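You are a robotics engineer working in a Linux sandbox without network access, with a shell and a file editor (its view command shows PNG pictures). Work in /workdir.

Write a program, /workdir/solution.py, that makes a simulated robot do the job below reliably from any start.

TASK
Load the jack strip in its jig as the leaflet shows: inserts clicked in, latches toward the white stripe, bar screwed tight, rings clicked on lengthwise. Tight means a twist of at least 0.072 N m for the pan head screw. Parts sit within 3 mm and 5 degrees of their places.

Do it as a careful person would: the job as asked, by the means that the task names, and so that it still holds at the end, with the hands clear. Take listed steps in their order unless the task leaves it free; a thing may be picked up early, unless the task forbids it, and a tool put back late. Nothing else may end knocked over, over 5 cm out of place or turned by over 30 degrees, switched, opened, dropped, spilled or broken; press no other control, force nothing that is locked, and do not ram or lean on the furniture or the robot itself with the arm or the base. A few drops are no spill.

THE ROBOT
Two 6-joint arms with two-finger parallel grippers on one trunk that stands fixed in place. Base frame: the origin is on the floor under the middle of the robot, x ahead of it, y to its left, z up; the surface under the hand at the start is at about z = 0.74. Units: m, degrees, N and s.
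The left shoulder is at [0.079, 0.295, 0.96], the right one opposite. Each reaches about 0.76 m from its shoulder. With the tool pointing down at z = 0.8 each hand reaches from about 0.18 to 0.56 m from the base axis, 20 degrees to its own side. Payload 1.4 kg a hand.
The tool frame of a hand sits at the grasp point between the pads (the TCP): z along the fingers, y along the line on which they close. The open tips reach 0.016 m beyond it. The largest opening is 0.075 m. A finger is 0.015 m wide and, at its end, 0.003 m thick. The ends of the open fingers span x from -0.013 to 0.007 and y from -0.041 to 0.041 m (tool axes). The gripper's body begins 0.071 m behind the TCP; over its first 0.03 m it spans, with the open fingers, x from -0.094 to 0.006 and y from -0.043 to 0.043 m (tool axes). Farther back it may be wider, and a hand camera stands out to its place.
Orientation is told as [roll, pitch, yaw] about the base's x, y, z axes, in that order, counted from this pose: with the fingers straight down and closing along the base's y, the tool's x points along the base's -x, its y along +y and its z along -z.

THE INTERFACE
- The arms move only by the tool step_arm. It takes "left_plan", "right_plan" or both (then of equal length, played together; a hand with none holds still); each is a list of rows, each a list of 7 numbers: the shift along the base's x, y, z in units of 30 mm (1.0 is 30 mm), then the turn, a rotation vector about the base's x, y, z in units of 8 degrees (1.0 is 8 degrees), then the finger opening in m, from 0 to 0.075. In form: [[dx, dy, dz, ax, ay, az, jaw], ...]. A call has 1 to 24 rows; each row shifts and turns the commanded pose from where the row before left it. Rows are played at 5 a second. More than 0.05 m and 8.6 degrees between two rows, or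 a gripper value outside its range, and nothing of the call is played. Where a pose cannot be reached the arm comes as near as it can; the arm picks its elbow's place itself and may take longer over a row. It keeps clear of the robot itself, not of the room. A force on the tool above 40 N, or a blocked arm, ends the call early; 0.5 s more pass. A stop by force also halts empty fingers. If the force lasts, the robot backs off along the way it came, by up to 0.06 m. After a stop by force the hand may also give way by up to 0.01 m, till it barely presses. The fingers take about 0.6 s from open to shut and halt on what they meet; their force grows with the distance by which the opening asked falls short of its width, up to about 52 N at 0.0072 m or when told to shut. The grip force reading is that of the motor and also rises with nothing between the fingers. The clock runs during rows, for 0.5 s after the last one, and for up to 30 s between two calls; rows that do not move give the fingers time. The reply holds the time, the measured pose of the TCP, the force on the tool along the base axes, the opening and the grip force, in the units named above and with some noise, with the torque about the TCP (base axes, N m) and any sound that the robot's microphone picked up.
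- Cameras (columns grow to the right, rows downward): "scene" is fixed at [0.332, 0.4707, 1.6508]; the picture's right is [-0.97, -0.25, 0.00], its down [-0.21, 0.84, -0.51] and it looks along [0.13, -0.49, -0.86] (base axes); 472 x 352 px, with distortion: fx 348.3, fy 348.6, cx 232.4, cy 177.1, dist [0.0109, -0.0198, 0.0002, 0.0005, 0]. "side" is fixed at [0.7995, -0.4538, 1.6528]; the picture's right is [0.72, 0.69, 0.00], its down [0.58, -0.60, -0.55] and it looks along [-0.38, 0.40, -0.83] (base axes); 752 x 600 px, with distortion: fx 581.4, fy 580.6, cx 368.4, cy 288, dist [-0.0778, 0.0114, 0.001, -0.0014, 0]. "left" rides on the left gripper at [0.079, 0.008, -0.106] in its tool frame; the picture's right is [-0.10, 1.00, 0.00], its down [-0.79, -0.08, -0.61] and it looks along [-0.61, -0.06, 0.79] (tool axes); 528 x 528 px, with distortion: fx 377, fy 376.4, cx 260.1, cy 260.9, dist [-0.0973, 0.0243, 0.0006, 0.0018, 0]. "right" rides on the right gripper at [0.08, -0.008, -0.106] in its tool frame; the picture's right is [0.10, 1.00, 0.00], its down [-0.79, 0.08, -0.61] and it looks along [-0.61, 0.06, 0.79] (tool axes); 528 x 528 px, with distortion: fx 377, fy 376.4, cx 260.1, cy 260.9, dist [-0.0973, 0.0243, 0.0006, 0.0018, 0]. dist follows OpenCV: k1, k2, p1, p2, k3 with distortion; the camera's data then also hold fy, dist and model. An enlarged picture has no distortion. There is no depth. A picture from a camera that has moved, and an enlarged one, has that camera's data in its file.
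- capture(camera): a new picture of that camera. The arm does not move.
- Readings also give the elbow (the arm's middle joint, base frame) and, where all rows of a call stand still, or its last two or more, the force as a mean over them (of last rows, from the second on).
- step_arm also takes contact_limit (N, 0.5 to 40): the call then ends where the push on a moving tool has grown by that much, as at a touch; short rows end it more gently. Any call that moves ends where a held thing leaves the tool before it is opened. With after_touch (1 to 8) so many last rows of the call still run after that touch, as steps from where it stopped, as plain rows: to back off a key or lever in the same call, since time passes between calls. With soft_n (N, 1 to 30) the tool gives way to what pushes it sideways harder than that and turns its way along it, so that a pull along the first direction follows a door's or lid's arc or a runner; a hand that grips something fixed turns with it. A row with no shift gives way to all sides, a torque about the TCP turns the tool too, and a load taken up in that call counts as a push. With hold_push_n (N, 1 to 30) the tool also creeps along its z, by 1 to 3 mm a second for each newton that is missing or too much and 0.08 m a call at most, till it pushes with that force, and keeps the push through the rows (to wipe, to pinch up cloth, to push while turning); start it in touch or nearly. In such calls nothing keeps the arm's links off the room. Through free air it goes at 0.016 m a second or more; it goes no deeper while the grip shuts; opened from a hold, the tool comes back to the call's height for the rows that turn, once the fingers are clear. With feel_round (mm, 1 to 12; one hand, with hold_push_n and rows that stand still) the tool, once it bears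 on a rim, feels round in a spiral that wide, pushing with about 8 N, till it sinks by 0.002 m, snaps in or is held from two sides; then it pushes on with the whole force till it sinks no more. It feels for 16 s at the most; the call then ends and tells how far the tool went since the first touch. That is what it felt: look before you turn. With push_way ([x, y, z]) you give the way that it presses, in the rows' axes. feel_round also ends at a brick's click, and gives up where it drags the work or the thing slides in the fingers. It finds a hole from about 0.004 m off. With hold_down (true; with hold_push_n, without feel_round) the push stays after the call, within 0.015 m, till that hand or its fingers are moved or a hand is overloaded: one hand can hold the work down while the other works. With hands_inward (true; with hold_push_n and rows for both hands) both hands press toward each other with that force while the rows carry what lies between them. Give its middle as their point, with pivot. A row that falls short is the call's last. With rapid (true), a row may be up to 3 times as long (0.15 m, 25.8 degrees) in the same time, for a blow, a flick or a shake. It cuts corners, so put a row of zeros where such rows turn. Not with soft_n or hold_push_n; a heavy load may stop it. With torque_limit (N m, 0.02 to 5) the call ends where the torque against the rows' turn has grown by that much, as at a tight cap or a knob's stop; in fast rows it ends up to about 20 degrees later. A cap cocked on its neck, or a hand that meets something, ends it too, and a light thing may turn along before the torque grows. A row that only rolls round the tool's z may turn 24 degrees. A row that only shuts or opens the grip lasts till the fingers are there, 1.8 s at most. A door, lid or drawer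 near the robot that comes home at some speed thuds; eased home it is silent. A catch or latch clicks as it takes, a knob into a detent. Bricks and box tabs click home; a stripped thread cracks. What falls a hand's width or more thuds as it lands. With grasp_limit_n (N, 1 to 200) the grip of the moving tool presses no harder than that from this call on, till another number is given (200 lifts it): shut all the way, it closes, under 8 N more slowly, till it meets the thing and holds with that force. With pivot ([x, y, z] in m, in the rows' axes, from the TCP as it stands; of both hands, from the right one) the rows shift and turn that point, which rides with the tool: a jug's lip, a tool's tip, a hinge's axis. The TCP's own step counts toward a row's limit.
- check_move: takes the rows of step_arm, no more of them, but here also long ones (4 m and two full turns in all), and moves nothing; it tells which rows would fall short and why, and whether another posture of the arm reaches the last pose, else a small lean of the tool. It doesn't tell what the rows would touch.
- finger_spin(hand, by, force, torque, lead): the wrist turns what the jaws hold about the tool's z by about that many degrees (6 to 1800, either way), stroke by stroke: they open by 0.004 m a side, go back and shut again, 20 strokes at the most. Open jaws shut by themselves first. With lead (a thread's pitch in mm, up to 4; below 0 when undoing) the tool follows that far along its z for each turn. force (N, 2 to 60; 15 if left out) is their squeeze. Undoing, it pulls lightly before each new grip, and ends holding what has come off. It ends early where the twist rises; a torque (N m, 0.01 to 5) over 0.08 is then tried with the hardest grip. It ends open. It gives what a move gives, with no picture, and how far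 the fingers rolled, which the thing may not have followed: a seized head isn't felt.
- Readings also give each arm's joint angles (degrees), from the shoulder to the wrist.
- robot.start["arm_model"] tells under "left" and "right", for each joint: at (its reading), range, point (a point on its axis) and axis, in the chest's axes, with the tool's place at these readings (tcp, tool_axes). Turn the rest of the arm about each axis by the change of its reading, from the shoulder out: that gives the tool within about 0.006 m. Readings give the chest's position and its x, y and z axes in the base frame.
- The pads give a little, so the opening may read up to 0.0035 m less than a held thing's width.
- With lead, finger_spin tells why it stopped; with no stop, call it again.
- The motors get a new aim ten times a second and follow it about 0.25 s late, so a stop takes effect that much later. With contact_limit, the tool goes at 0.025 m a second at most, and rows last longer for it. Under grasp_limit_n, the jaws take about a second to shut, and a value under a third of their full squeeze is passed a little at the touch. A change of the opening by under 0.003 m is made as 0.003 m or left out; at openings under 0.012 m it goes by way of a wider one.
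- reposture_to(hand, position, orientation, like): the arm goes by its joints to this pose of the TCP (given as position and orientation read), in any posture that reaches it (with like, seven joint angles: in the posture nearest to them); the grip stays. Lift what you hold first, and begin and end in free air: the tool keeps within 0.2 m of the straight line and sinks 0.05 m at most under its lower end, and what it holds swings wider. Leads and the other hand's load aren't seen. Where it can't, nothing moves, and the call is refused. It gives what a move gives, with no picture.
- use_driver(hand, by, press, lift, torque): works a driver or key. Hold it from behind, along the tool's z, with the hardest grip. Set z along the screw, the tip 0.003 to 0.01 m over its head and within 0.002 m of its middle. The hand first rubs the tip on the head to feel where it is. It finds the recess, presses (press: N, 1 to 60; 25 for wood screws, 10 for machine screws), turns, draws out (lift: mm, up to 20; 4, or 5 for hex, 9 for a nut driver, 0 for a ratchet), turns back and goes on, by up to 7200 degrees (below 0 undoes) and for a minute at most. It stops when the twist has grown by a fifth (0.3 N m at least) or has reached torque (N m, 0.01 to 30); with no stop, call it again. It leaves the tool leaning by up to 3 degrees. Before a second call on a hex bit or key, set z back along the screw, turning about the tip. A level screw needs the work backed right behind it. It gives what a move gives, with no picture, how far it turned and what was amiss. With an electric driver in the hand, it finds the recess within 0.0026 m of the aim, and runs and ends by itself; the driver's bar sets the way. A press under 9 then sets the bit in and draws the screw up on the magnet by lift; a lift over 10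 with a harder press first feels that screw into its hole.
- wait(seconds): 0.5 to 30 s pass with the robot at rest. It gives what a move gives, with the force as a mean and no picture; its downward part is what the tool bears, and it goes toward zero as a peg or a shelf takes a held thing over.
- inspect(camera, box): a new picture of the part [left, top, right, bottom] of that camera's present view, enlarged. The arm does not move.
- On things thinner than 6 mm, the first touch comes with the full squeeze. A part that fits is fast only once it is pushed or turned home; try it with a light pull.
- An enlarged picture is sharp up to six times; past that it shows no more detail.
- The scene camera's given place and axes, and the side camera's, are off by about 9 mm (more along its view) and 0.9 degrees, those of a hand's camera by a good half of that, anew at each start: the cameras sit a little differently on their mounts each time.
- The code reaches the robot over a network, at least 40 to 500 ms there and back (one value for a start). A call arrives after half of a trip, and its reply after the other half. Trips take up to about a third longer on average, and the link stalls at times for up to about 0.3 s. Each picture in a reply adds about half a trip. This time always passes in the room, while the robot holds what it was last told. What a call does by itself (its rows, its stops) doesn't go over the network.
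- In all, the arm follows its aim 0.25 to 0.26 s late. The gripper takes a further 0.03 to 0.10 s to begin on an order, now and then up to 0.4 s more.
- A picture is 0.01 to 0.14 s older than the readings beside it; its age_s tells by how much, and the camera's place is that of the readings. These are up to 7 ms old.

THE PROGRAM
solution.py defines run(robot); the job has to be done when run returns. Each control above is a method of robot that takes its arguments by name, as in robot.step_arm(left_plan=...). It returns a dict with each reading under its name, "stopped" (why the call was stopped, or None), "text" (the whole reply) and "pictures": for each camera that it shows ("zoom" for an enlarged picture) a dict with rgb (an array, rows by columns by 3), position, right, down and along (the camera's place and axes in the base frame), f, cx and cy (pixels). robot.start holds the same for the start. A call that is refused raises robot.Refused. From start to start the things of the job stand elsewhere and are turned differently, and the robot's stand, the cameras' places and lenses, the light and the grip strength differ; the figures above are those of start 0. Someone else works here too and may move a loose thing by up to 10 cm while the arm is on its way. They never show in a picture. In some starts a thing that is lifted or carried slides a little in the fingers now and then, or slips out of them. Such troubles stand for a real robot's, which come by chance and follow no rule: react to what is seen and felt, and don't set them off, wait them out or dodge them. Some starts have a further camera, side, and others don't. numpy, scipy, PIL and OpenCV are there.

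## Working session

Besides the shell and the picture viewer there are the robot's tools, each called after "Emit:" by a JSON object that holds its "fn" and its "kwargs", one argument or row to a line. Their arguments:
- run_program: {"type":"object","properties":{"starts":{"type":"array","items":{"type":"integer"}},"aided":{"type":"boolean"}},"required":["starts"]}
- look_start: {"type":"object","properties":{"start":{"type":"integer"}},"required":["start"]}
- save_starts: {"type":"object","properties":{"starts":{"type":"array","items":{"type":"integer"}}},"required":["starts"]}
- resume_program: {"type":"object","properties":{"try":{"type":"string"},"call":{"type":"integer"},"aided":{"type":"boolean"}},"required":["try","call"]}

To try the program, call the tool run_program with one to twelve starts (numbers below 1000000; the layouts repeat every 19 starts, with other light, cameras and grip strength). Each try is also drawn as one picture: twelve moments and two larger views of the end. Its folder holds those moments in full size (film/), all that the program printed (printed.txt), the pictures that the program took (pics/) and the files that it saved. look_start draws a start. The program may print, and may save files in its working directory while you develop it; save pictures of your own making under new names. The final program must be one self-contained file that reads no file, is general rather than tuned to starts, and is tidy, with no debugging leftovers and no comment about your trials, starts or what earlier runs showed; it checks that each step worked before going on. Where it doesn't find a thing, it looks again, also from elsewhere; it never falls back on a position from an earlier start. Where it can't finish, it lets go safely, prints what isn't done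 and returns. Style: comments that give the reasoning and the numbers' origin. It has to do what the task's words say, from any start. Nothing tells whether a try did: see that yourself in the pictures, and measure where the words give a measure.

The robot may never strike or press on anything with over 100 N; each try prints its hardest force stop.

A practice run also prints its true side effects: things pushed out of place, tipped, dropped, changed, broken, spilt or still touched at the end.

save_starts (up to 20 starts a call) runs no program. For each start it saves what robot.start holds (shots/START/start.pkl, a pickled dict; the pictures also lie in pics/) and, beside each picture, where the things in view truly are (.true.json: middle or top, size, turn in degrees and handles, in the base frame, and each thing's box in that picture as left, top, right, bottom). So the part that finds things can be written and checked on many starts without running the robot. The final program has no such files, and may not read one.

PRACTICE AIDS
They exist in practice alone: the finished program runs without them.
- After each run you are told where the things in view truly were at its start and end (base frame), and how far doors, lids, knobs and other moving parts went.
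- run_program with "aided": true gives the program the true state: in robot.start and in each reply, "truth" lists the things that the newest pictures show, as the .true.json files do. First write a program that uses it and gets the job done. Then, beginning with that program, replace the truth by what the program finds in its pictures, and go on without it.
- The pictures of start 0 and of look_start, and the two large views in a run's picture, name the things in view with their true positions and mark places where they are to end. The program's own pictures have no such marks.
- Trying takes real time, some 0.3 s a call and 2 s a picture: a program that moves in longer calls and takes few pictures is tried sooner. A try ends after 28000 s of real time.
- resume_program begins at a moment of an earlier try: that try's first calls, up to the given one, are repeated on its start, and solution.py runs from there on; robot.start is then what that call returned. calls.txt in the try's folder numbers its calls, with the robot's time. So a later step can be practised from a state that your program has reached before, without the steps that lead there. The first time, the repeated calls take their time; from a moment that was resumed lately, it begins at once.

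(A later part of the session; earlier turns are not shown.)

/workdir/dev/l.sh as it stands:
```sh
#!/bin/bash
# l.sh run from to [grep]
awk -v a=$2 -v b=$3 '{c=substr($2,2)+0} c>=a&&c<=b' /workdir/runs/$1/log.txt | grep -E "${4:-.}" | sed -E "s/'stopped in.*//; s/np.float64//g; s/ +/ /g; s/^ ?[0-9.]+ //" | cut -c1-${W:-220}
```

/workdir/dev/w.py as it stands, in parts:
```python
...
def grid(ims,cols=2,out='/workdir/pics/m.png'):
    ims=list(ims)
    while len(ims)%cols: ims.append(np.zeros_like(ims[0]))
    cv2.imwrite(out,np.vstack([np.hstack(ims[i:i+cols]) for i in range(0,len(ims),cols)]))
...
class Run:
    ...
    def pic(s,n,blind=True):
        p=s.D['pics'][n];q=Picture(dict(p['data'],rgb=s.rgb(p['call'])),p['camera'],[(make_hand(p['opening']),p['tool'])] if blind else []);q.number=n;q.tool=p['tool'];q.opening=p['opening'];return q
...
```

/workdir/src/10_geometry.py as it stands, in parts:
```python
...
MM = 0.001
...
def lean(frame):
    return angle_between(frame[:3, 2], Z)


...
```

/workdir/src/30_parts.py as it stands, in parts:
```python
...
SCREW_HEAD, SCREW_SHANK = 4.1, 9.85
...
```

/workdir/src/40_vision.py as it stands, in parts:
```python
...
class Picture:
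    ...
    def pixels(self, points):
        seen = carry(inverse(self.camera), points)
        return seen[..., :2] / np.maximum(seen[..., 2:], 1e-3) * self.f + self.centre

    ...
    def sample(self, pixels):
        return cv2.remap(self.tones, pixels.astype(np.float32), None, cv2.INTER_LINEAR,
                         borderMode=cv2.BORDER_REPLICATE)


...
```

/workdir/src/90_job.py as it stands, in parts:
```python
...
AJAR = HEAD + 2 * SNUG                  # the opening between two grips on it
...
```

```bash
cd /workdir; cat src/70_bench.py; cd dev; cat dm.py; W=150 ./l.sh 027_start50 690 850 'fit|RESULT|NECK'
```

```text
# ---------------------------------------------------------------------------
# The bench: getting about, calibrating and finding things
# ---------------------------------------------------------------------------

FAINT, GOOD, CLEAR = 0.35, 0.42, 0.55    # right fits score 0.5 to 0.8, wrong ones mostly under 0.35


def convincing(fit, thing):
    """A shiny screw mirrors what is round it, which wipes out part of its outline."""
    return fit.score > (0.33 if thing.kind == "screw" else GOOD)


def at_rest(mm, degrees, askew=False):
    """How loose a thing at rest is: it may be shifted and turned, but lying flat it has a known tilt."""
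    return spread(mm, 10) if askew else spread(mm, (0.6, 0.6, degrees))


def resting(kind):
    """The frames in which a thing can rest with its middle over the origin, the usual one first."""
    turns = [np.eye(4), spin(X, 90), spin(X, -90), spin(Y, 90), spin(Y, -90), spin(X, 180)]
    turns = {"bar": [np.eye(4), spin(Y, 90), spin(Y, 180)], "ring": turns[1::2],
             "screw": [spin(X, 79), spin(X, 180)]}.get(kind, turns)   # a screw lies on its head's rim and its tip
    frames = []
    for frame in turns[:1 if kind in HOLDERS else None]:
        corners = carry(frame, SHAPES[kind].points)
        middle = (corners.min(0) + corners.max(0)) / 2
        frames.append(shift(-middle[0], -middle[1], TABLE - corners[:, 2].min()) @ frame)
    return frames


def dropped(ground, shape, turns, eye, point):
    """For each turn, the frame of a shape as low on the line from an eye through a point as the ground allows."""
    line = eye + np.outer((TABLE + np.arange(0, 0.1, MM) - eye[2]) / (point - eye)[2], point - eye)
    moves, cloud, frames = np.array([shift(*place) for place in line]), shape.cloud(4 * MM), []
    for frame in turns:
        along = moves @ pose(frame[:3, :3]) @ shift(*-shape.middle)
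        frames.append(along[(ground.room(along, cloud, [0])[0] > -MM / 2).argmax()])
    return frames


def eased(first, second, degrees):
    """Postures from one to another, on average so many degrees apart, that start and end slowly."""
    count = int(np.degrees(abs(second - first).max()) / degrees) + 2
    return first + np.outer(1 - np.cos(np.linspace(0, np.pi, count + 1)[1:]), second - first) / 2


def side_on(arm, point):
    """The tool's frame in which the camera sees a point from the arm's side, with the fingers 0.25 m from it."""
    sight = carry(arm.mount, 0.4 * unit(np.array([0, -0.12, 1])))
    return shift(*point) @ facing(-50 * arm.outward, -25) @ shift(*-sight)


class Bench:
    def __init__(self, robot):
        self.arms = [Arm(robot, side) for side in ("left", "right")]
        self.mishaps = (Trouble, robot.Refused)
        self.strip = Thing("strip", np.eye(4))
        self.things = [self.strip]
        self.clutter = None       # cells of the ground that hold something unknown, or were never seen
        self.table_colour = {}
        self.swings = itertools.cycle((0, 30, -30))   # each sweep looks from other sides than the last
        self.busy = None          # the arm that is over the bench; the other one waits at its side
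        self.watcher = None       # the other arm, while it has come out to look on
        self.held = None          # the thing in the busy hand
        self.lost = None          # a thing that was not where it should be
        self.hold, self.width = None, None   # its frame in the tool's, and its width between the pads

    def others(self, *things):
        return [thing for thing in self.things if thing not in things]

    def ground(self, *without):
        return Ground(self.others(self.held, *without), self.clutter)

    # --- getting about

    def go(self, arm, goal=None, jaw=None):
        """Up, across by the joints (a straight line could leave the arm's reach), and down to a frame.
        With no frame, to the arm's waiting place at its side."""
        arm.anchor()
        if goal is None:
            goal = arm.stand @ shift(0.22, 0.45 * arm.outward, 0.95) @ facing(30 * arm.outward, 0)
        points, ground = hand_cloud(arm, arm.opening, arm.opening if jaw is None else jaw), self.ground()
        laden = self.held and arm is self.busy
        if laden:
            points = np.vstack([points, carry(self.hold, self.held.shape.cloud(5 * MM))])
        corners = np.array([arm.aim, arm.aim, goal, goal])
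        for height in corners[:, 2, 3].min() + np.arange(0, 0.2, 0.01):
            corners[1:3, 2, 3] = np.maximum(corners[1:3, 2, 3], height)
            postures = arm.postures(corners)[0]
            if ground.room(arm.placed(eased(*postures[1:3], 1)), points, [10]).min() > 20 * MM:
                break
        log('travel', arm.side, 'height', height * 1e3)  #DEV
        # The soft arm swings a centimetre off its way when it is fast, so it pauses at corners and comes down slowly.
        way = np.vstack([[*eased(first, second, degrees), second]
                         for first, second, degrees in zip(postures, postures[1:], (2.5, 5, 1))])
        if not arm.play(way, jaw=jaw, pace=30 if laden else 40):
            raise Trouble(f"the {arm.side} arm was stopped on its way")

    def travel(self, arm, goal=None, jaw=None):
        """Makes an arm the busy one, with the other out of its way, and takes it to a frame."""
        if self.watcher:
            self.go(self.watcher)
            self.watcher = None
        if self.busy not in (None, arm):
            self.go(self.busy)
        self.busy = arm
        self.go(arm, goal, jaw)

    def park(self, arm):
        self.travel(arm)
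        self.busy = None

    def watch(self, point):
        """Brings the idle hand's camera to bear on a point. Returns that arm."""
        if not self.watcher:
            self.watcher = self.arms[self.busy is self.arms[0]]
            self.go(self.watcher, side_on(self.watcher, point), WIDE_OPEN)
        return self.watcher

    def vantage(self, arm, point, distance, yaw=None):
        """Goes where the camera sees a point from above, in the half of its view that the fingers leave free."""
        choices = list(itertools.product(range(-120, 121, 15), range(-40, 11, 10)))
        sight = carry(arm.mount, distance * unit(np.array([0, -0.33, 1])))
        frames = [shift(*point) @ pose(arm.stand[:3, :3]) @ facing(*choice) @ shift(*-sight) for choice in choices]
        slack = arm.postures(frames)[1]
        yaws, tilts = np.transpose(choices)
        costs = abs(tilts) + (0.1 * abs(yaws) if yaw is None else abs(yaws - yaw)) + 1000 * (slack < 6)
        if costs.min() > 1000:
            return False
        self.travel(arm, frames[costs.argmin()])
        return True

    # --- calibrating

    def calibrate(self):
        for arm in self.arms:
            self.park(arm)
        for arm in self.arms:
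            self.find_fingers(arm)
            self.find_strip(arm)
            # Turning the hand far both ways tells the wrist's errors from the camera's.
            for yaw, along, distance in ((-90, 0.02, 0.22), (-40, 0.0, 0.3), (30, 0.09, 0.22), (100, 0.06, 0.24)):
                point = along * arm.outward * Y
                if self.vantage(arm, point, distance, yaw * arm.outward):
                    self.sight_strip(arm, arm.look(point, 0.24), [np.eye(4)])
            if len(arm.sightings) < 3:
                raise Trouble(f"the {arm.side} camera can't make out the strip")

    def find_fingers(self, arm):
        """The fingers show how the camera sits on the hand. They stand out best against bare table."""
        for x, y in ((0.3, 0.5), (0.3, 0.1), (0.45, 0.55)):
            self.travel(arm, arm.stand @ shift(x, y * arm.outward, 0.88) @ facing(0, 10), jaw=WIDE_OPEN)
            picture, tool = arm.look(arm.tool[:3, 3], 0.16, past_fingers=False), arm.tool
            guesses = [shift(*depth * MM * unit(tool[:3, 3] - picture.eye)) @ tool for depth in (-12, -6, 0, 6, 12)]
            fit = best_fit(picture, SHAPES["fingers"], guesses, 60, spread(6, 0.4))
            noted('fingers', picture, 'fingers', fit.frame, fit.score)  #DEV
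            if fit.score > GOOD:
                return arm.learn_fingers(picture, fit)
        raise Trouble(f"the {arm.side} camera can't make out its fingers")

    def find_strip(self, arm):
        """The jig is the one big wooden thing on the bench."""
        for x, y in ((0.5, 0.0), (0.38, 0.0), (0.6, 0.0), (0.5, 0.2), (0.5, -0.1)):
            if not self.vantage(arm, carry(arm.stand, (x, y * arm.outward, TABLE_IN_BASE)), 0.38, 0):
                continue
            picture = arm.look()
            self.table_colour[arm] = np.median(picture.rgb[~silhouette(picture, picture.blinds, 10)], axis=0)
            wood = paint_masks(picture, self.table_colour[arm])["wood"]
            for middle, length, _, bearing in blobs(picture, wood, -15 * MM):
                guesses = [shift(*middle[:2]) @ spin(Z, bearing + side) for side in (90, -90)]
                if length > 200 and self.sight_strip(arm, arm.look(middle, 0.32), guesses):
                    return
        raise Trouble("the strip is nowhere to be seen")

    def sight_strip(self, arm, picture, guesses):
        shape, loose = self.strip.shape, spread(20, 5)
        fit = best_fit(picture, shape, guesses, 40, loose)
        # A fit that is off by one port or by half a turn still looks fair, so those rivals get their chance.
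        rivals = [fit.frame @ spin(Z, yaw) @ shift(y=ports * PITCH * MM)
                  for yaw in ((0,) if arm.sightings else (0, 180)) for ports in (-1, 0, 1)]
        fit = max((Fit(picture, shape, rival, loose, reaches=(12, 6, 3)) for rival in rivals), key=lambda fit: fit.score)
        noted('sight', picture, 'strip', fit.frame, fit.score)  #DEV
        if fit.score > 0.5:
            arm.learn_strip(picture, fit)
        return fit.score > 0.5

    # --- finding things

    def missing(self, kind):
        if kind in HOLDERS:
            return self.missing(HOLDERS[kind][0]) and all(thing.kind != kind for thing in self.things)
        return sum(thing.kind == kind for thing in self.things) < COUNTS[kind]

    def sweep(self):
        """Takes each camera over its half of the bench, from the front and from the sides. Yields the arm."""
        stations = [(x, 0.24, 0) for x in (0.32, 0.47, 0.62)] + [(0.47, 0.06, 90), (0.5, 0.4, 90), (0.5, 0.24, -90)]
        swing = next(self.swings)
        for arm in sorted(self.arms, key=lambda arm: arm is not self.busy):
            for x, y, yaw in stations:
                point = carry(arm.stand, (x, y * arm.outward, TABLE_IN_BASE))
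                if self.vantage(arm, point, 0.36, (yaw + swing) * arm.outward):
                    yield arm

    def circle(self, point):
        """Takes the nearer camera round a point. Yields the arm."""
        arm = self.arms[int(point[1] < 0)]
        for yaw in (0, 105, -75):
            if self.vantage(arm, point * (1, 1, 0), 0.28, yaw * arm.outward):
                yield arm

    def survey(self):
        """Finds anew all that is not on the strip, and maps what else stands about."""
        self.things = [thing for thing in self.things if self.strip in (thing, thing.base)]
        views = []
        for arm in self.sweep():
            picture = arm.look()
            log('scan p%d' % picture.number)  #DEV
            for kind in ("blue", "red", "green", "yellow", *HOLDERS, "bar", "white"):   # the plainest colours first
                for patch in self.patches(arm, picture, kind, PAINTS):
                    if self.missing(kind):
                        self.identify(arm, arm.look(patch[0], SHAPES[kind].size + 0.07), kind, patch, False)
            views.append((picture, paint_masks(picture, self.table_colour[arm])["table"]))
        self.map_clutter(views)

    def search(self, kind, stations):
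        """Looks for a thing that has strayed. It may lie any way round, and on top of other things."""
        shape = SHAPES[kind]
        alike = (shape.paint, "unknown", *ALIKE.get(shape.paint, ()))
        for arm in stations:
            for middle, _, _ in self.patches(arm, arm.look(), kind, alike)[:4]:
                self.vantage(arm, middle, 0.18 + shape.size / 2, yaw_of(arm.tool))
                picture = arm.look(middle, shape.size + 0.09)
                for patch in self.patches(arm, picture, kind, alike)[:2]:
                    if self.identify(arm, picture, kind, patch, True):
                        return True
        return False

    def patches(self, arm, picture, kind, paints):
        """The blobs of a kind's colour that these paints on known things don't account for, the likeliest first."""
        shape, found = SHAPES[kind], []
        margin = int(picture.span(picture.places(picture.size / 2, TABLE), 2 * MM)) + 2
        known = silhouette(picture, self.things + picture.blinds, margin, paints)
        fresh = paint_masks(picture, self.table_colour[arm])[shape.paint] & ~known
        # A small thing may be seen end-on or across its diagonal; of a long one, an end may be hidden.
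        shortest, longest = np.multiply((0.4, 1.9) if shape.size < 0.05 else (0.5, 1.2), shape.size / MM)
        for middle, length, width, bearing in blobs(picture, fresh, TABLE + 10 * MM):
            ahead = carry(inverse(arm.stand), middle)[0]
            if shortest < length < longest and np.linalg.norm(middle - picture.eye) < 0.47 and 0.2 < ahead < 0.76:
                found.append((-width, (middle, length, bearing)))
        return [patch for _, patch in sorted(found, key=lambda pair: pair[0])]

    def identify(self, arm, picture, kind, patch, fallen):
        """Tries a kind's shape on a patch: in its usual pose, then in the others, and if fallen, in any at all."""
        (middle, length, bearing), shape = patch, SHAPES[kind]
        rests, ground = resting(kind), Ground(self.things if fallen else [])
        yaws, middles = range(0, 360, 15), [middle]
        if shape.size > 0.05:   # a long patch tells the bearing, but may be cut short at either end
            spare = (shape.pieces[0].radius if kind in HOLDERS else shape.size / 2) - length / 2 * MM
            yaws, middles = [bearing + 90], [middle + carry(spin(Z, bearing), side * spare * X) for side in (-1, 0, 1)]
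        families = [[spin(Z, yaw) @ rest for rest in some for yaw in yaws] for some in (rests[:1], rests[1:]) if some]
        if fallen and shape.size < 0.05:
            families.append([pose(matrix) for matrix in Rotation.random(900, random_state=0).as_matrix()])
        choices = []
        for rank, turns in enumerate(families):
            guesses = [guess for point in middles for guess in dropped(ground, shape, turns, picture.eye, point)]
            loose = at_rest(5, 15, rank == 2)
            fit = best_fit(picture, shape, guesses, picture.span(middle, 12 * MM), loose, self.things, 3 + 3 * rank)
            choices.append((fit.score - 0.05 * rank, rank, fit))   # the more poses are tried, the luckier the best
            # Steel stands out so little that the bar never fits clearly.
            if fit.score > (GOOD if kind == "bar" else CLEAR) or (fit.score < GOOD and not fallen):
                break
        _, rank, fit = max(choices, key=lambda choice: choice[0])
        thing = self.adopt(arm, picture, kind, fit, GOOD + 0.03 * rank)
        if thing:
            thing.askew = rank == 2
        if thing and kind in HOLDERS:
            self.read_holder(arm, picture, thing)
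        return thing

    def read_holder(self, arm, picture, holder):
        """A holder has two holes, 50 mm apart. The two kinds look alike but for what stands in them."""
        kind, depth = HOLDERS[holder.kind]
        for guess in (holder.frame @ shift(0, y * MM, -depth * MM) for y in (-25, 25)):
            fit = best_fit(picture, SHAPES[kind], [guess, guess @ spin(Z, 90)], picture.span(guess[:3, 3], 4 * MM),
                           at_rest(1, 10), self.things)
            thing = self.missing(kind) and self.adopt(arm, picture, kind, fit, GOOD)
            if thing:
                thing.base = holder
        if self.things[-1] is holder:
            self.things.pop()

    def adopt(self, arm, picture, kind, fit, least):
        """Adds a thing to those known if it fits the picture well enough in shape and in colour."""
        thing = Thing(kind, fit.frame)
        pixels = np.argwhere(silhouette(picture, [thing], 0))[::7]
        rays = picture.rays(pixels[:, ::-1])
        own, rest = (cast_all(things, picture.eye, rays)[0] for things in ([thing], self.things + picture.blinds))
        painted = paint_masks(picture, self.table_colour[arm])[thing.shape.paint][tuple(pixels[own < rest].T)].sum()
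        noted('adopt', picture, kind, fit.frame, fit.score, self.things, share=painted / (len(pixels) + 1))  #DEV
        twice = any(np.linalg.norm(other.middle - thing.middle) < 0.45 * thing.shape.size
                    for other in self.things if other.kind == kind)
        if fit.score > least and painted > 0.3 * len(pixels) and not twice:
            self.things.append(thing)
            self.check_latch(picture, thing)
            return thing

    def check_latch(self, picture, thing):
        """An insert's two ends differ only by the latch and two cut corners: weigh those edges."""
        if thing.kind not in INSERT_TOPS:
            return
        totals = []
        for frame in (thing.frame, thing.frame @ spin(Z, 180)):
            outline = Outline(picture, thing.shape, frame, self.others(thing), spacing=3)
            offsets, evidence = outline.profiles(picture, 4)
            support = (evidence * np.exp(-0.5 * (offsets / 1.5) ** 2)).max(1)
            totals.append((support - np.where(outline.border, 0.25, 0.08)).sum() / len(support) * 100)
        thing.sure += totals[0] - totals[1]
        noted('latch', picture, thing.kind, thing.frame, totals[0] - totals[1], self.others(thing))  #DEV
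        if thing.sure < 0:
            thing.frame, thing.sure = thing.frame @ spin(Z, 180), -thing.sure

    def map_clutter(self, views):
        """A spot is free if, from anywhere, the table or a known thing shows behind a point 12 mm above it."""
        cells = np.moveaxis(np.indices(Ground.CELLS), 0, -1)[::2, ::2] * MM + Ground.CORNER
        points = np.dstack([cells, np.full(cells.shape[:2], TABLE + 12 * MM)])
        free = np.zeros(cells.shape[:2], bool)
        for picture, table in views:
            clear = (table | silhouette(picture, self.things, 5)) & ~silhouette(picture, picture.blinds, 5)
            pixels = picture.pixels(points)
            inside = picture.holds(pixels)
            free[inside] |= clear[tuple(pixels[inside].round().astype(int).T[::-1])]
        clutter = cv2.morphologyEx((~free).astype(np.uint8), cv2.MORPH_OPEN, np.ones((3, 3)))
        self.clutter = np.kron(clutter, np.ones((2, 2))) > 0
        cv2.imwrite('ground.png', ((self.ground().heights[::-1, ::-1] - TABLE) * 4000 + 30).clip(0, 255).astype(np.uint8))  #DEV


from w import *
# dm.py run cols scale start:pic[:tag] ...
ims=[];k=float(sys.argv[3]);RR={}
for a in sys.argv[4:]:
    s,n,tag=(a+':').split(':')[:3];n=int(n);R=RR.get(s) or RR.setdefault(s,Run(sys.argv[1]+'_start'+s));F=[f for f in R.fits if f['pic']==n and f['tag']!='latch' and (not tag or f['tag']==tag)]
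    ims.append(overlay(R.pic(n,not F or F[0]['kind']!='fingers'),[(SHAPES[f['kind']],f['frame']) for f in F[-1:]],k,[(SHAPES[a],b) for f in F[-1:] for a,b in f['others']],spacing=4,text='%s p%d '%(s,n)+' '.join('%s %.2f'%(f['tag'],f['score']) for f in F)))
grid(ims,int(sys.argv[2]))
c697 RESULT resisted
c701 fit tie p225 strip [ 0. -0.5 -0.1 -0. -0. 0.1] 0.56 [-0.21 -0.48 -0.1 ]
c702 fit spot p227 screw [ -0.2 111.6 31.8 -0.5 -0.1 -0. ] 0.43 [-0.19 -0.37 -0.21 -0.55 -0.11 -0.03]
c702 NECK 41.67
c709 RESULT resisted
c713 fit tie p228 strip [ 0.7 0.4 0.1 -0.1 -0. 0.2] 0.62 [ 0.3 0.48 -0.06]
c714 fit spot p230 screw [ -0.1 112. 31.7 -0.6 -0.2 0.2] 0.44 [-0.11 -0.03 -0.16 -0.56 -0.18 0.15]
c714 NECK 41.51
c723 RESULT resisted
c729 fit tie p231 strip [-2.2 -0.7 -3.7 0.4 0. 0. ] 0.51 [-2.17 -0.73 -3.71]
c729 fit perch p232 plate [-0.4 0.6 0.5 0.1 -0.3 0.3] 0.51 [ 0.1 0.23 -0.13 -0.01 -0.45 0.27]
c733 fit tie p233 strip [-1.9 0.5 -1.4 0.1 -0. -0.3] 0.57 [-1.32 0.41 -1.29]
c734 fit spot p235 screw [ -0.2 111.6 31.6 -0.1 -0.1 0.1] 0.45 [-0.23 -0.35 -0.02 -0.11 -0.11 0.14]
c734 NECK 41.49
c742 RESULT turned
c750 RESULT resisted
c754 fit tie p236 strip [-1.3 -1.1 -0.3 0.1 -0. -0.3] 0.54 [-0.65 -1.14 -0.09]
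c755 fit spot p238 screw [ -0.2 111.4 31.3 -0.5 -0.1 -0.2] 0.46 [-0.18 -0.58 -0.3 -0.45 -0.11 -0.15]
c755 NECK 41.19
c765 RESULT resisted
c769 fit tie p239 strip [ 1.3 0.4 0.2 0.1 -0. 0.3] 0.60 [0.75 0.35 0.39]
c770 fit spot p241 screw [ -0.1 111.6 31.4 -0.2 -0.1 -0.1] 0.46 [-0.12 -0.43 0.02 -0.19 -0.12 -0.1 ]
c770 NECK 41.21
c778 RESULT turned
c783 RESULT turned
c789 RESULT turned
c794 RESULT turned
c803 RESULT turned
c807 fit tie p242 strip [-0.8 -0.3 -0.7 0.1 -0. -0.1] 0.58 [-0.6 -0.33 -0.43]
c808 fit spot p244 screw [ -0.2 111.3 30.9 -0.3 -0. 0.1] 0.45 [-0.15 -0.69 -0.43 -0.28 -0.01 0.13]
c808 NECK 40.77
c815 RESULT resisted
c819 fit tie p245 strip [-0.5 -0.6 0.1 0.1 -0. -0.2] 0.54 [-0.17 -0.64 0.25]
c820 fit spot p247 screw [ -0.2 111.6 30.7 -0.4 0. 0.1] 0.44 [-0.25 -0.41 -0.22 -0.36 0. 0.05]
c820 NECK 40.55
c829 RESULT resisted
c833 fit tie p248 strip [ 0.1 -0.1 -0.3 0.1 -0. 0. ] 0.56 [ 0.04 -0.09 -0.17]
c834 fit spot p250 screw [ -0.2 111.5 30.4 -0.7 0. 0.1] 0.46 [-0.18 -0.46 -0.26 -0.68 0.02 0.05]
c834 NECK 40.29
c843 RESULT resisted
c849 fit tie p251 strip [-2.7 -0.6 -3.7 0.4 0. -0. ] 0.51 [-2.67 -0.64 -3.66]
c849 fit perch p252 plate [-0.2 0. 0.1 0.1 0. 0.1] 0.51 [ 0.05 -0.19 -0.07 0. -0.2 0.15]
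```

```bash
cd /workdir && cat src/40_vision.py; grep -n -A14 'def make_screw' src/30_parts.py; grep -n -E '^[A-Z_, ]+ = ' src/30_parts.py; cat dev/w.py
```

```text
# ---------------------------------------------------------------------------
# Fitting shapes to pictures by their edges
# ---------------------------------------------------------------------------

def tones(rgb):
    """Log brightness and two log colour ratios: differences in them survive a change of light."""
    r, g, b = np.moveaxis(np.log(np.asarray(rgb, np.float32) + 20), -1, 0)   # 20 tames dark grain
    return np.stack([(r + g + b) / 3, r - g, (r + g) / 2 - b], -1).astype(np.float32)


PAINT_TONES = tones(list(COLOURS.values()))


class Picture:
    """A picture without distortion, its camera's frame, and the (shape, frame) of what blocks its view."""

    def __init__(self, data, camera, blinds=()):
        self.rgb, self.f = data["rgb"], data["f"]
        self.centre = np.array([data["cx"], data["cy"]])
        self.size = np.array(self.rgb.shape[1::-1])
        self.tones = tones(cv2.GaussianBlur(self.rgb.astype(np.float32), (0, 0), 0.7))
        self.camera, self.blinds = camera, list(blinds)

    @property
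    def eye(self):
        return self.camera[:3, 3]

    def pixels(self, points):
        seen = carry(inverse(self.camera), points)
        return seen[..., :2] / np.maximum(seen[..., 2:], 1e-3) * self.f + self.centre

    def span(self, point, length):
        """How many pixels a length covers at a point."""
        return length * self.f / np.linalg.norm(point - self.eye)

    def holds(self, pixels):
        return (pixels > 3).all(-1) & (pixels < self.size - 4).all(-1)

    def rays(self, pixels):
        flat = (np.asarray(pixels, float) - self.centre) / self.f
        return unit(np.concatenate([flat, np.ones_like(flat[..., :1])], -1)) @ self.camera[:3, :3].T

    def places(self, pixels, height):
        """Where the rays through pixels cross a level plane."""
        rays = self.rays(pixels)
        return self.eye + rays * (height - self.eye[2]) / np.minimum(rays[..., 2:], -1e-3)

    def sample(self, pixels):
        return cv2.remap(self.tones, pixels.astype(np.float32), None, cv2.INTER_LINEAR,
                         borderMode=cv2.BORDER_REPLICATE)


def cast_all(things, origin, rays):
    """Distance, paint and normal where rays first meet any of the (shape, frame) things."""
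    distance, paint, normal = np.full(len(rays), 9.0), np.zeros(len(rays), int), np.zeros((len(rays), 3))
    for shape, frame in things:
        d, p, n = shape.cast(carry(inverse(frame), origin), rays @ frame[:3, :3])
        first = d < distance
        distance[first], paint[first], normal[first] = d[first], p[first], n[first]
    return distance, paint, normal


class Outline:
    """Points on those edges of a shape that a picture should show, given what else is in view."""

    def __init__(self, picture, shape, frame, others=(), spacing=5.0):
        ends = picture.pixels(carry(frame, shape.edges))
        counts = np.minimum(np.linalg.norm(ends[:, 1] - ends[:, 0], axis=1) / spacing + 0.6, 600).astype(int)
        edge = np.repeat(np.arange(len(counts)), counts)
        share = (np.arange(len(edge)) - (np.cumsum(counts) - counts)[edge] + 0.5) / counts[edge]
        points = shape.edges[edge, 0] + share[:, None] * (shape.edges[edge, 1] - shape.edges[edge, 0])
        seen = carry(frame, points)
        pixels = picture.pixels(seen)
        inside = picture.holds(pixels)
        edge, points, seen, pixels = edge[inside], points[inside], seen[inside], pixels[inside]
        ahead = seen + 1e-4 * unit(shape.edges[edge, 1] - shape.edges[edge, 0]) @ frame[:3, :3].T
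        across = unit(picture.pixels(ahead) - pixels)[:, ::-1] * (1, -1)
        # One ray at the point tells whether it is hidden, one to each side what meets there.
        rays = picture.rays(np.vstack([pixels, pixels - 0.4 * across, pixels + 0.4 * across]))
        distance, paint, normal = cast_all([(shape, frame), *others, *picture.blinds], picture.eye, rays)
        distance, paint, normal = distance.reshape(3, -1), paint.reshape(3, -1), normal.reshape(3, -1, 3)
        border = paint[1] != paint[2]
        crease = (normal[1] * normal[2]).sum(1) < 0.8
        keep = (distance[0] > np.linalg.norm(seen - picture.eye, axis=1) - 0.1 * MM) & (border | crease)
        keep &= (paint != PAINTS.index("unknown")).all(0)
        self.points, self.pixels, self.across = points[keep], pixels[keep], across[keep]
        # A mirroring face may be lighter or darker than its neighbour, but is hardly ever the same.
        shiny, white, steel, table = ((paint[1:, keep] == PAINTS.index(name)).any(0)
                                      for name in ("shiny", "white", "steel", "table"))
        self.border = border[keep] | shiny
        self.either_way = shiny | (table & (white | steel))   # in shadow these two are darker than the table
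        self.edge = edge[keep]  #DEV
        self.change = unit(PAINT_TONES[paint[2, keep]] - PAINT_TONES[paint[1, keep]])

    def evidence(self, slopes, chosen=slice(None)):
        """From 0 to 1: how much colour slopes across the outline (chosen points x places x 3) look like it."""
        strength = np.linalg.norm(slopes, axis=-1)
        agreement = np.einsum("npc,nc->np", slopes, self.change[chosen]) / (strength + 1e-6)
        # A crease shows only as the light happens to fall, so it counts less than a change of colour.
        weight = np.where(self.border[chosen, None], np.clip(0.25 + 1.25 * agreement, 0, 1),
                          0.5 * (slopes[..., 0] / (strength + 1e-6)) ** 2)
        return np.maximum(weight, self.either_way[chosen, None]) * strength / (strength + 0.12)

    def profiles(self, picture, reach):
        """Offsets in pixels across the outline, and the evidence for an edge at each."""
        offsets = np.arange(-reach - 1, reach + 1.01, 0.5)
        line = self.pixels[:, None] + offsets[:, None] * self.across[:, None]
        along = (self.across[:, ::-1] * (1, -1))[:, None]
        values = sum(picture.sample(line + k * along) for k in (-1.5, 0, 1.5)) / 3
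        slopes = values[:, 4:] - values[:, :-4]
        # Only the crest of a slope is an edge: without this a strong edge would be several pixels wide.
        strength = np.linalg.norm(slopes, axis=-1)
        crest = strength / (cv2.dilate(strength, np.ones((1, 7), np.uint8)) + 1e-6)
        return offsets[2:-2], self.evidence(slopes) * crest ** 6


class Fit:
    """The frame near a guess at which a shape's edges lie on those of a picture.

    loose holds the guess's standard deviations along and about the world's axes, or is their
    covariance. score is the mean evidence on the colour borders, weight the inverse covariance
    that the picture alone gives.
    """

    def __init__(self, picture, shape, guess, loose, others=(), reaches=(10, 4), start=None):
        self.frame = guess if start is None else start
        self.score, self.count, self.weight = 0.0, 0, np.zeros((6, 6))
        for reach in reaches:
            self.outline = Outline(picture, shape, self.frame, others)
            if self.outline.border.sum() < 8:
                self.score = 0.0
                return
            self._settle(picture, guess, np.linalg.inv(loose if loose.ndim == 2 else np.diag(loose ** 2)), reach)

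    def _settle(self, picture, guess, prior, reach):
        outline = self.outline
        offsets, evidence = outline.profiles(picture, reach)
        # Each point is drawn to the edges near it; "near" narrows from round to round.
        for width in np.geomspace(reach / 2, 0.7, 12):
            now = ((picture.pixels(carry(self.frame, outline.points)) - outline.pixels) * outline.across).sum(1)
            nearness = np.exp(-0.5 * ((offsets - now[:, None]) / width) ** 2)
            pull = evidence ** 2 * nearness
            total = pull.sum(1) + 1e-9
            miss = pull @ offsets / total - now
            trust = total / (total + 0.3)
            seen = carry(inverse(picture.camera) @ self.frame, outline.points)
            slope = np.c_[outline.across, -(outline.across * seen[:, :2]).sum(1) / seen[:, 2]]
            slope = slope * (picture.f / seen[:, 2:]) @ picture.camera[:3, :3].T
            jacobian = np.c_[slope, np.cross(outline.points @ self.frame[:3, :3].T, slope)]
            # Neighbouring points err together, so each counts as if it were good to 3 widths only.
            weighted = jacobian.T * trust / (3 * width) ** 2
            self.weight = weighted @ jacobian
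            step = np.linalg.solve(self.weight + prior, weighted @ miss + prior @ gap(guess, self.frame))
            self.frame = stepped(self.frame, step)
        self.support = (evidence * np.exp(-0.5 * ((offsets - now[:, None]) / 1.2) ** 2)).max(1)
        self.score = self.support[outline.border].mean()
        self.count = int(outline.border.sum())


def slide(picture, shape, guess, reach, others=()):
    """The guess moved across the line of sight, by up to reach pixels, to where it matches best."""
    outline = Outline(picture, shape, guess, others, spacing=8.0)
    chosen = np.flatnonzero(outline.border)
    if len(chosen) < 8:
        return guess, 0.0
    chosen = chosen[np.linspace(0, len(chosen) - 1, min(len(chosen), 250)).astype(int)]
    stride = max(1.5, reach / 16)
    steps = np.arange(-(reach // stride), reach // stride + 1) * stride
    moves = np.array(list(itertools.product(steps, steps)))
    soft = cv2.GaussianBlur(picture.tones, (0, 0), 0.5 * stride)
    places = outline.pixels[chosen, None] + moves
    side = stride * outline.across[chosen, None]
    before, after = (cv2.remap(soft, (places + k * side).astype(np.float32), None, cv2.INTER_LINEAR,
                               borderMode=cv2.BORDER_REPLICATE) for k in (-1, 1))
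    scores = outline.evidence(after - before, chosen).mean(0)
    middle = outline.pixels[chosen].mean(0)
    old, new = picture.rays([middle, middle + moves[scores.argmax()]])
    distance = np.linalg.norm(carry(guess, outline.points[chosen].mean(0)) - picture.eye)
    return shift(*(new - old) * distance) @ guess, scores.max()


139:def make_screw():
140-    """Origin: the tip."""
141-    neck, top = SCREW_SHANK, SCREW_SHANK + SCREW_HEAD
142-    return Shape([Piece(lathe([(4.56, neck), (4.56, top - 1.1), (3.65, top)], 20), "shiny"),
143-                  Piece(lathe([(2.87, neck + 1), (2.87, top + 0.01)], 20), "recess"),
144-                  Piece(lathe([(2.5, 1), (2.5, neck + 1)]), "shiny"),
145-                  Piece(lathe([(1.75, 0), (2.1, 1)]), "shiny")])
146-
147-
148-def make_holder(half_width, thickness, height, foot):
149-    """A wooden block on a foot with two brackets. Origin: middle of its top; y along it."""
150-    return Shape([Piece(block((-half_width, half_width), (-50.2, 50.2), (-thickness, 0), 0.3), "wood"),
151-                  Piece(block((-foot, foot), (-72, 72), (-height, 5.5 - height)), "unknown")])
152-
153-
7:LOADING = ("blue", "yellow", "white", "blue", "green", "red", "blue", "white", "yellow", "green")
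8:INSERT_ORDER = ("blue", "red", "yellow", "green", "white")
10:COUNTS = {"bar": 1, "screw": 2, "ring": 2, **{colour: LOADING.count(colour) for colour in LOADING}}
11:HOLDERS = {"ring holder": ("ring", 5.3), "screw holder": ("screw", 5.5)}   # what stands in it, and how deep
13:PITCH = 19.5
14:PORTS = [(4.5 - port) * PITCH for port in range(10)]
15:POST = 112.0            # from the strip's middle to each screw
16:POCKET_FLOOR = 35.3     # the bar rests this high above the plate
17:NEST = 7.2              # the strip lies loose in its jig, this deep
18:NOSE = 7.4              # an insert enters its port this deep
19:INSERT_TOPS = {"blue": 29.35, "yellow": 29.35, "red": 29.35, "green": 31.5, "white": 19.45}
20:BAR_HEIGHT, BAR_TAB = 10.8, 3.0
21:RING_HOLE = 50.0        # from the bar's middle to each ring
22:SCREW_HEAD, SCREW_SHANK = 4.1, 9.85
23:HEAD_MIDDLE = (SCREW_SHANK + 2) * MM * Z
24:THREAD = 34.0           # a screw's tip meets the thread this high above the plate
25:RING_PEG = 7.0
26:FINGERTIP = 12.8        # beyond the tool's origin, as pictures show it
27:PAD = 16.0              # the pads touch this far beyond it, as the robot's description says
28:WIDE_OPEN = 0.075
31:DIGITS = {
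173:SHAPES = {colour: make_insert(colour) for colour in INSERT_TOPS}
import os;os.environ["OMP_NUM_THREADS"]="1";os.environ["OPENBLAS_NUM_THREADS"]="1"
import sys,glob
for f in sorted(glob.glob('/workdir/src/*.py')): exec(compile(open(f).read(),f,'exec'))
def start(s): return pickle.load(open(f'/workdir/shots/{s}/start.pkl','rb'))
def grid(ims,cols=2,out='/workdir/pics/m.png'):
    ims=list(ims)
    while len(ims)%cols: ims.append(np.zeros_like(ims[0]))
    cv2.imwrite(out,np.vstack([np.hstack(ims[i:i+cols]) for i in range(0,len(ims),cols)]))
def overlay(pic,things,k=1,others=(),spacing=3,text='',gamma=.8):
    im=cv2.resize((255*(pic.rgb[:,:,::-1]/255)**gamma).astype(np.uint8),None,fx=k,fy=k,interpolation=cv2.INTER_CUBIC if k>1 else cv2.INTER_AREA)
    for i,(s,T) in enumerate(things):
        o=Outline(pic,s,T,[t for j,t in enumerate(things) if j!=i]+list(others),spacing=spacing/k)
        for p,b in zip(o.pixels,o.border):
            q=np.round((p+.5)*k-.5).astype(int); im[q[1],q[0]]=(255,0,255) if b else (255,255,0)
    im=np.ascontiguousarray(im[::-1,::-1]);cv2.putText(im,text,(3,14),0,.5,(0,255,255),1);return im
class Run:
    def __init__(s,name):
        s.dir=glob.glob(f'/workdir/runs/{name}')[0];s.D=pickle.load(open(s.dir+'/dev.pkl','rb'));s.fits=s.D['fits']
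        s.files=sorted(glob.glob(s.dir+'/pics/*_zoom.png'),key=lambda f:int(os.path.basename(f).split('_')[0]))
        s.zooms=[i+1 for i,c in enumerate(s.D['calls']) if c[0]=='inspect']
    def rgb(s,call): return cv2.imread(s.files[s.zooms.index(call)])[:,:,::-1].copy()
    def pic(s,n,blind=True):
        p=s.D['pics'][n];q=Picture(dict(p['data'],rgb=s.rgb(p['call'])),p['camera'],[(make_hand(p['opening']),p['tool'])] if blind else []);q.number=n;q.tool=p['tool'];q.opening=p['opening'];return q
    def draw(s,f,k=.7): return overlay(s.pic(f['pic'],f['kind']!='fingers'),[(SHAPES[f['kind']],f['frame'])],k,[(SHAPES[a],b) for a,b in f['others']],text='%s p%d %s %.2f'%(f['tag'],f['pic'],f['kind'],f['score']))
```

```bash
cd /workdir/dev && cat > cr.py <<'E'
from w import *
# collects the head pictures of measure_head with the true angle
out=[]
for d in sorted(sum((glob.glob('/workdir/runs/'+a) for a in sys.argv[1:]),[])):
    R=Run(os.path.basename(d))
    for f in R.fits:
        if f['tag']=='spot' and f['kind']=='screw' and abs(abs(f['frame'][1,3])-.112)<.004 and abs(f['frame'][0,3])<.004:
            p=R.pic(f['pic']);c=R.D['pics'][f['pic']]['call'];s=np.sign(f['frame'][1,3])
            T=[t for t in R.D['calls'][c-1][2].get('truth') or [] if t['name'].startswith('pan') and abs(t['centre'][1]-s*.112)<.006]
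            if not T: continue
            g=np.linspace(-5,5,81)*MM;P=np.stack([*np.meshgrid(g,-g),np.full((81,81),(SCREW_SHANK+SCREW_HEAD)*MM)],-1)
            im=cv2.remap(p.rgb,p.pixels(P+f['frame'][:3,3]).astype(np.float32),None,cv2.INTER_LINEAR)
            out.append(dict(run=os.path.basename(d),s=s,yaw=T[0]['yaw'],im=im,score=f['score'],pic=f['pic'],frame=f['frame']))
pickle.dump(out,open('heads.pkl','wb'));print(len(out))
sel=out[::max(1,len(out)//60)][:60]
def tile(o):
    im=np.ascontiguousarray(cv2.resize(o['im'][:,:,::-1],(100,100)));cv2.putText(im,'%d'%(o['yaw']%90),(2,12),0,.4,(0,255,255),1);return im
grid([tile(o) for o in sel],10)
E
time python3 cr.py '019*' '021*' '027*'; grep -n -A26 'def spot' ../src/85_hands.py | head -80
```

```text
563
83:    def spot_holder(self, arm, holder):
84-        """Measures a holder and what stands in it as one: together they tell their distance much better."""
85-        group = [thing for thing in self.things if holder in (thing, thing.base)]
86-        whole = copy.copy(holder)
87-        whole.shape = Shape(pieces_of(group, holder.frame))
88-        picture, others = self.close_up(arm, holder, 0.01), self.others(*group)
89-        guesses = [shift(*step * MM * unit(holder.middle - picture.eye)) @ holder.frame for step in range(-12, 13, 6)]
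90-        fit = best_fit(picture, whole.shape, guesses, picture.span(holder.middle, 12 * MM), at_rest(6, 3), others)
91-        fit = settled(picture, whole, fit.frame, at_rest(4, 3), others)
92-        noted('holder', picture, holder.kind, fit.frame, fit.score, others, moved=str(gap(fit.frame, holder.frame) * U))  #DEV
93-        if convincing(fit, holder):
94-            change = fit.frame @ inverse(holder.frame)
95-            for thing in group:
96-                thing.frame = change @ thing.frame
97-
98:    def spot(self, arm, thing):
99-        """Measures anew a thing that should be near where it is known to be. Tells whether it is."""
100-        others = self.others(thing)
101-        if thing.base not in (None, self.strip):
102-            self.spot_holder(arm, thing.base)
103-        picture = self.tie(arm, thing) if thing.base is self.strip else None
104-        if picture is None or thing.kind == "screw":
105-            picture = self.close_up(arm, thing, 0.01 if thing.base else min(2 * thing.shape.size, 0.06))
106-        if thing.kind == "bar":
107-            fit = settled(picture, thing, thing.frame, spread((3, 3, 1), (1, 1, 1)), others)
108-        elif thing.kind == "screw" and thing.base:
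109-            fit = leaning(picture, thing, thing.frame, 12, IN_HOLE, others)
110-        elif thing.base:
111-            fit = Fit(picture, thing.shape, thing.frame, spread(0.7, 2), others, (16, 8, 4))
112-        else:
113-            loose = at_rest(4, 10, thing.askew)
114-            fit = best_fit(picture, thing.shape, [thing.frame], picture.span(thing.middle, 15 * MM), loose, others)
115-            fit = settled(picture, thing, fit.frame, loose, others)
116-        noted('spot', picture, thing.kind, fit.frame, fit.score, self.others(thing), moved=str(gap(fit.frame, thing.frame) * U))  #DEV
117-        if convincing(fit, thing):
118-            thing.frame = fit.frame
119-            self.check_latch(picture, thing)
120-        return convincing(fit, thing)
121-
122:    def spot_bar(self, arm, bar):
123-        """Only a view of both ends tells where the bar's middle is."""
124-        self.vantage(arm, bar.middle, 0.26, (heading(bar.frame) + 90) % 180 - 90)
125-        picture = self.close_up(arm, bar, 0.06)
126-        guesses = [bar.frame @ shift(y=along * MM) for along in (-20, -10, 0, 10, 20)]
127-        fit = best_fit(picture, bar.shape, guesses, 20, at_rest(4, 3), self.others(bar), tries=5)
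128-        noted('bar', picture, 'bar', fit.frame, fit.score, self.others(bar), moved=str(gap(fit.frame, bar.frame) * U))  #DEV
129-        if convincing(fit, bar):
130-            bar.frame = fit.frame
131-
132-    def see_held(self, arm, picture=None):
133-        """Measures how the thing sits in the fingers, where it may have slid or swivelled. Tells whether it was seen."""
134-        thing, others = self.held, self.others(self.held)
135-        if picture is None or thing.kind == "screw":
136-            picture = self.close_up(arm, thing, 0.02)
137-        tool = picture.camera @ inverse(arm.mount)
138-        fit = between_pads(picture, thing, tool, self.hold, others)
139-        noted('held', picture, thing.kind, fit.frame, fit.score, others, moved=str(gap(inverse(tool) @ fit.frame, self.hold) * U), at=str((inverse(tool) @ fit.frame)[:3, 3] * 1e3))  #DEV
140-        # The grip shows that it is there, so a faint fit will do if it lies where it was expected.
141-        if convincing(fit, thing) or np.linalg.norm(gap(fit.frame, tool @ self.hold)[:3]) < 10 * MM * fit.score:
142-            hold = inverse(tool) @ fit.frame
143-            if thing.kind == "screw":   # a turn about its own axis means nothing
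144-                hold = hold @ spin(Z, np.degrees(gap(self.hold, hold)[3:] @ hold[:3, 2]))
145-            self.hold = hold
146-        return convincing(fit, thing)
147-
148-    def see_knocked(self, arm):
real	0m18.927s
user	0m14.786s
sys	0m2.333s
```

View /workdir/pics/m.png

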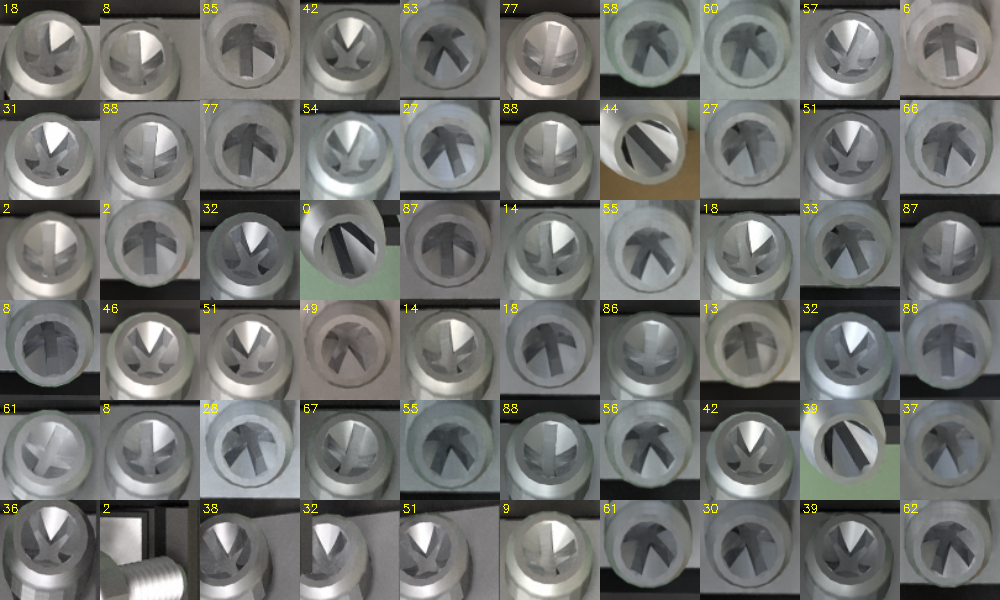

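```bash
cd /workdir/dev && cat > cr2.py <<'E'
from w import *
O=pickle.load(open('heads.pkl','rb'));RR={}
for o in O:
    if o['run'] not in RR: RR={o['run']:Run(o['run'])}
    o['p']=RR[o['run']].pic(o['pic'],False)
O=[o for o in O if abs(o['p'].opening-AJAR)<.002 and lean(o['p'].tool)>174 and not o['run'].startswith('021_start58')]
def recess(picture,frame,k,radii,half,sig):
    top=frame[:3,3]+(SCREW_SHANK+SCREW_HEAD)*MM*Z
    a=np.radians(np.arange(-half,half+1)+90*np.sign(top[1]))
    pts=np.array([[(r*np.cos(b),r*np.sin(b),(r-2.87)*k) for b in a] for r in radii])*MM+top
    v=picture.sample(picture.pixels(pts))[...,0].mean(0)
    v=cv2.GaussianBlur(v[None],(0,0),sig)[0]
    d=np.diff(v);return d
def between(a,b,pw):
    a,b=(np.sign(x)*abs(x)**pw for x in (a,b))
    c=np.correlate(a,b,'full');lag=np.arange(len(c))-len(a)+1
    return (np.bincount(lag%90,c).argmax()+45)%90-45
for k in (.6,.8,1,1.3):
  for radii in ((2,2.2,2.4,2.6),):
   for half in (60,80):
    for pw in (1,.5):
      P=[recess(o['p'],o['frame'],k,radii,half,2) for o in O];E=[]
      for i in range(1,len(O)):
        if O[i]['run']==O[i-1]['run'] and O[i]['s']==O[i-1]['s']:
            t=(O[i-1]['yaw']-O[i]['yaw']+45)%90-45;e=between(P[i-1],P[i],pw);E.append((t,e))
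      E=np.array(E);err=abs((E[:,0]-E[:,1]+45)%90-45)
      print(k,radii,half,pw,len(E),'median %.1f 95%% %.1f max %.0f'%(np.median(err),np.percentile(err,95),err.max()),'still->moved',((abs(E[:,0])<7)&(abs(E[:,1])>12)).sum(),'of',(abs(E[:,0])<7).sum(),'moved->still',((abs(E[:,0])>19)&(abs(E[:,1])<=12)).sum(),'of',(abs(E[:,0])>19).sum())
E
time python3 cr2.py
```

```text
0.6 (2, 2.2, 2.4, 2.6) 60 1 420 median 1.0 95% 14.0 max 44 still->moved 2 of 69 moved->still 9 of 124
0.6 (2, 2.2, 2.4, 2.6) 60 0.5 420 median 1.0 95% 34.0 max 45 still->moved 2 of 69 moved->still 24 of 124
0.6 (2, 2.2, 2.4, 2.6) 80 1 420 median 1.0 95% 6.0 max 42 still->moved 2 of 69 moved->still 1 of 124
0.6 (2, 2.2, 2.4, 2.6) 80 0.5 420 median 1.0 95% 10.1 max 39 still->moved 2 of 69 moved->still 3 of 124
0.8 (2, 2.2, 2.4, 2.6) 60 1 420 median 1.0 95% 24.3 max 42 still->moved 2 of 69 moved->still 10 of 124
0.8 (2, 2.2, 2.4, 2.6) 60 0.5 420 median 1.0 95% 34.0 max 45 still->moved 2 of 69 moved->still 23 of 124
0.8 (2, 2.2, 2.4, 2.6) 80 1 420 median 1.0 95% 5.0 max 40 still->moved 2 of 69 moved->still 1 of 124
0.8 (2, 2.2, 2.4, 2.6) 80 0.5 420 median 1.0 95% 13.0 max 42 still->moved 1 of 69 moved->still 6 of 124
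1 (2, 2.2, 2.4, 2.6) 60 1 420 median 1.0 95% 26.3 max 42 still->moved 2 of 69 moved->still 12 of 124
1 (2, 2.2, 2.4, 2.6) 60 0.5 420 median 1.0 95% 35.0 max 45 still->moved 3 of 69 moved->still 21 of 124
1 (2, 2.2, 2.4, 2.6) 80 1 420 median 1.0 95% 5.0 max 38 still->moved 2 of 69 moved->still 1 of 124
1 (2, 2.2, 2.4, 2.6) 80 0.5 420 median 1.0 95% 14.2 max 41 still->moved 1 of 69 moved->still 5 of 124
1.3 (2, 2.2, 2.4, 2.6) 60 1 420 median 1.0 95% 35.0 max 42 still->moved 2 of 69 moved->still 12 of 124
1.3 (2, 2.2, 2.4, 2.6) 60 0.5 420 median 2.0 95% 35.0 max 45 still->moved 2 of 69 moved->still 21 of 124
1.3 (2, 2.2, 2.4, 2.6) 80 1 420 median 1.0 95% 5.0 max 42 still->moved 2 of 69 moved->still 2 of 124
1.3 (2, 2.2, 2.4, 2.6) 80 0.5 420 median 1.0 95% 27.0 max 42 still->moved 1 of 69 moved->still 4 of 124
real	0m26.888s
user	0m21.498s
sys	0m4.721s
```

```bash
cd /workdir/dev; sed -i '/^for k in/,$d' cr2.py && cat >> cr2.py <<'E'
def phase(d):
    return np.degrees(np.angle((d*np.hanning(len(d))*np.exp(4j*np.radians(np.arange(len(d))))).sum()))/4
for k in (.7,.9):
  for radii in ((2,2.2,2.4,2.6),(1.6,1.8,2,2.2,2.4)):
   for half,pw in ((90,1),(110,1),(90,0),(120,0)):
      P=[recess(o['p'],o['frame'],k,radii,half,2) for o in O];E=[]
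      for i in range(1,len(O)):
        if O[i]['run']==O[i-1]['run'] and O[i]['s']==O[i-1]['s']:
            t=(O[i-1]['yaw']-O[i]['yaw']+45)%90-45;e=between(P[i-1],P[i],pw) if pw else (phase(P[i-1])-phase(P[i])+45)%90-45;E.append((t,e))
      E=np.array(E);err=abs((E[:,0]-E[:,1]+45)%90-45)
      print(k,radii[0],half,pw,len(E),'median %.1f 95%% %.1f max %.0f'%(np.median(err),np.percentile(err,95),err.max()),'still->moved',((abs(E[:,0])<7)&(abs(E[:,1])>12)).sum(),'of',(abs(E[:,0])<7).sum(),'moved->still',((abs(E[:,0])>19)&(abs(E[:,1])<=12)).sum(),'of',(abs(E[:,0])>19).sum())
E
python3 cr2.py
```

```text
0.7 2 90 1 420 median 1.0 95% 5.0 max 37 still->moved 2 of 69 moved->still 1 of 124
0.7 2 110 1 420 median 1.0 95% 5.0 max 37 still->moved 2 of 69 moved->still 3 of 124
0.7 2 90 0 420 median 3.8 95% 30.5 max 45 still->moved 3 of 69 moved->still 13 of 124
0.7 2 120 0 420 median 3.3 95% 19.1 max 40 still->moved 3 of 69 moved->still 7 of 124
0.7 1.6 90 1 420 median 1.0 95% 6.0 max 42 still->moved 2 of 69 moved->still 3 of 124
0.7 1.6 110 1 420 median 1.0 95% 6.0 max 42 still->moved 2 of 69 moved->still 3 of 124
0.7 1.6 90 0 420 median 3.5 95% 28.2 max 45 still->moved 3 of 69 moved->still 16 of 124
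0.7 1.6 120 0 420 median 2.8 95% 16.4 max 41 still->moved 2 of 69 moved->still 8 of 124
0.9 2 90 1 420 median 1.0 95% 4.0 max 36 still->moved 1 of 69 moved->still 0 of 124
0.9 2 110 1 420 median 1.0 95% 5.0 max 37 still->moved 2 of 69 moved->still 3 of 124
0.9 2 90 0 420 median 3.6 95% 30.2 max 45 still->moved 3 of 69 moved->still 12 of 124
0.9 2 120 0 420 median 3.1 95% 18.6 max 41 still->moved 3 of 69 moved->still 6 of 124
0.9 1.6 90 1 420 median 1.0 95% 6.0 max 43 still->moved 2 of 69 moved->still 3 of 124
0.9 1.6 110 1 420 median 1.0 95% 14.0 max 43 still->moved 2 of 69 moved->still 5 of 124
0.9 1.6 90 0 420 median 3.2 95% 29.1 max 45 still->moved 3 of 69 moved->still 15 of 124
0.9 1.6 120 0 420 median 2.8 95% 17.7 max 43 still->moved 2 of 69 moved->still 7 of 124
```

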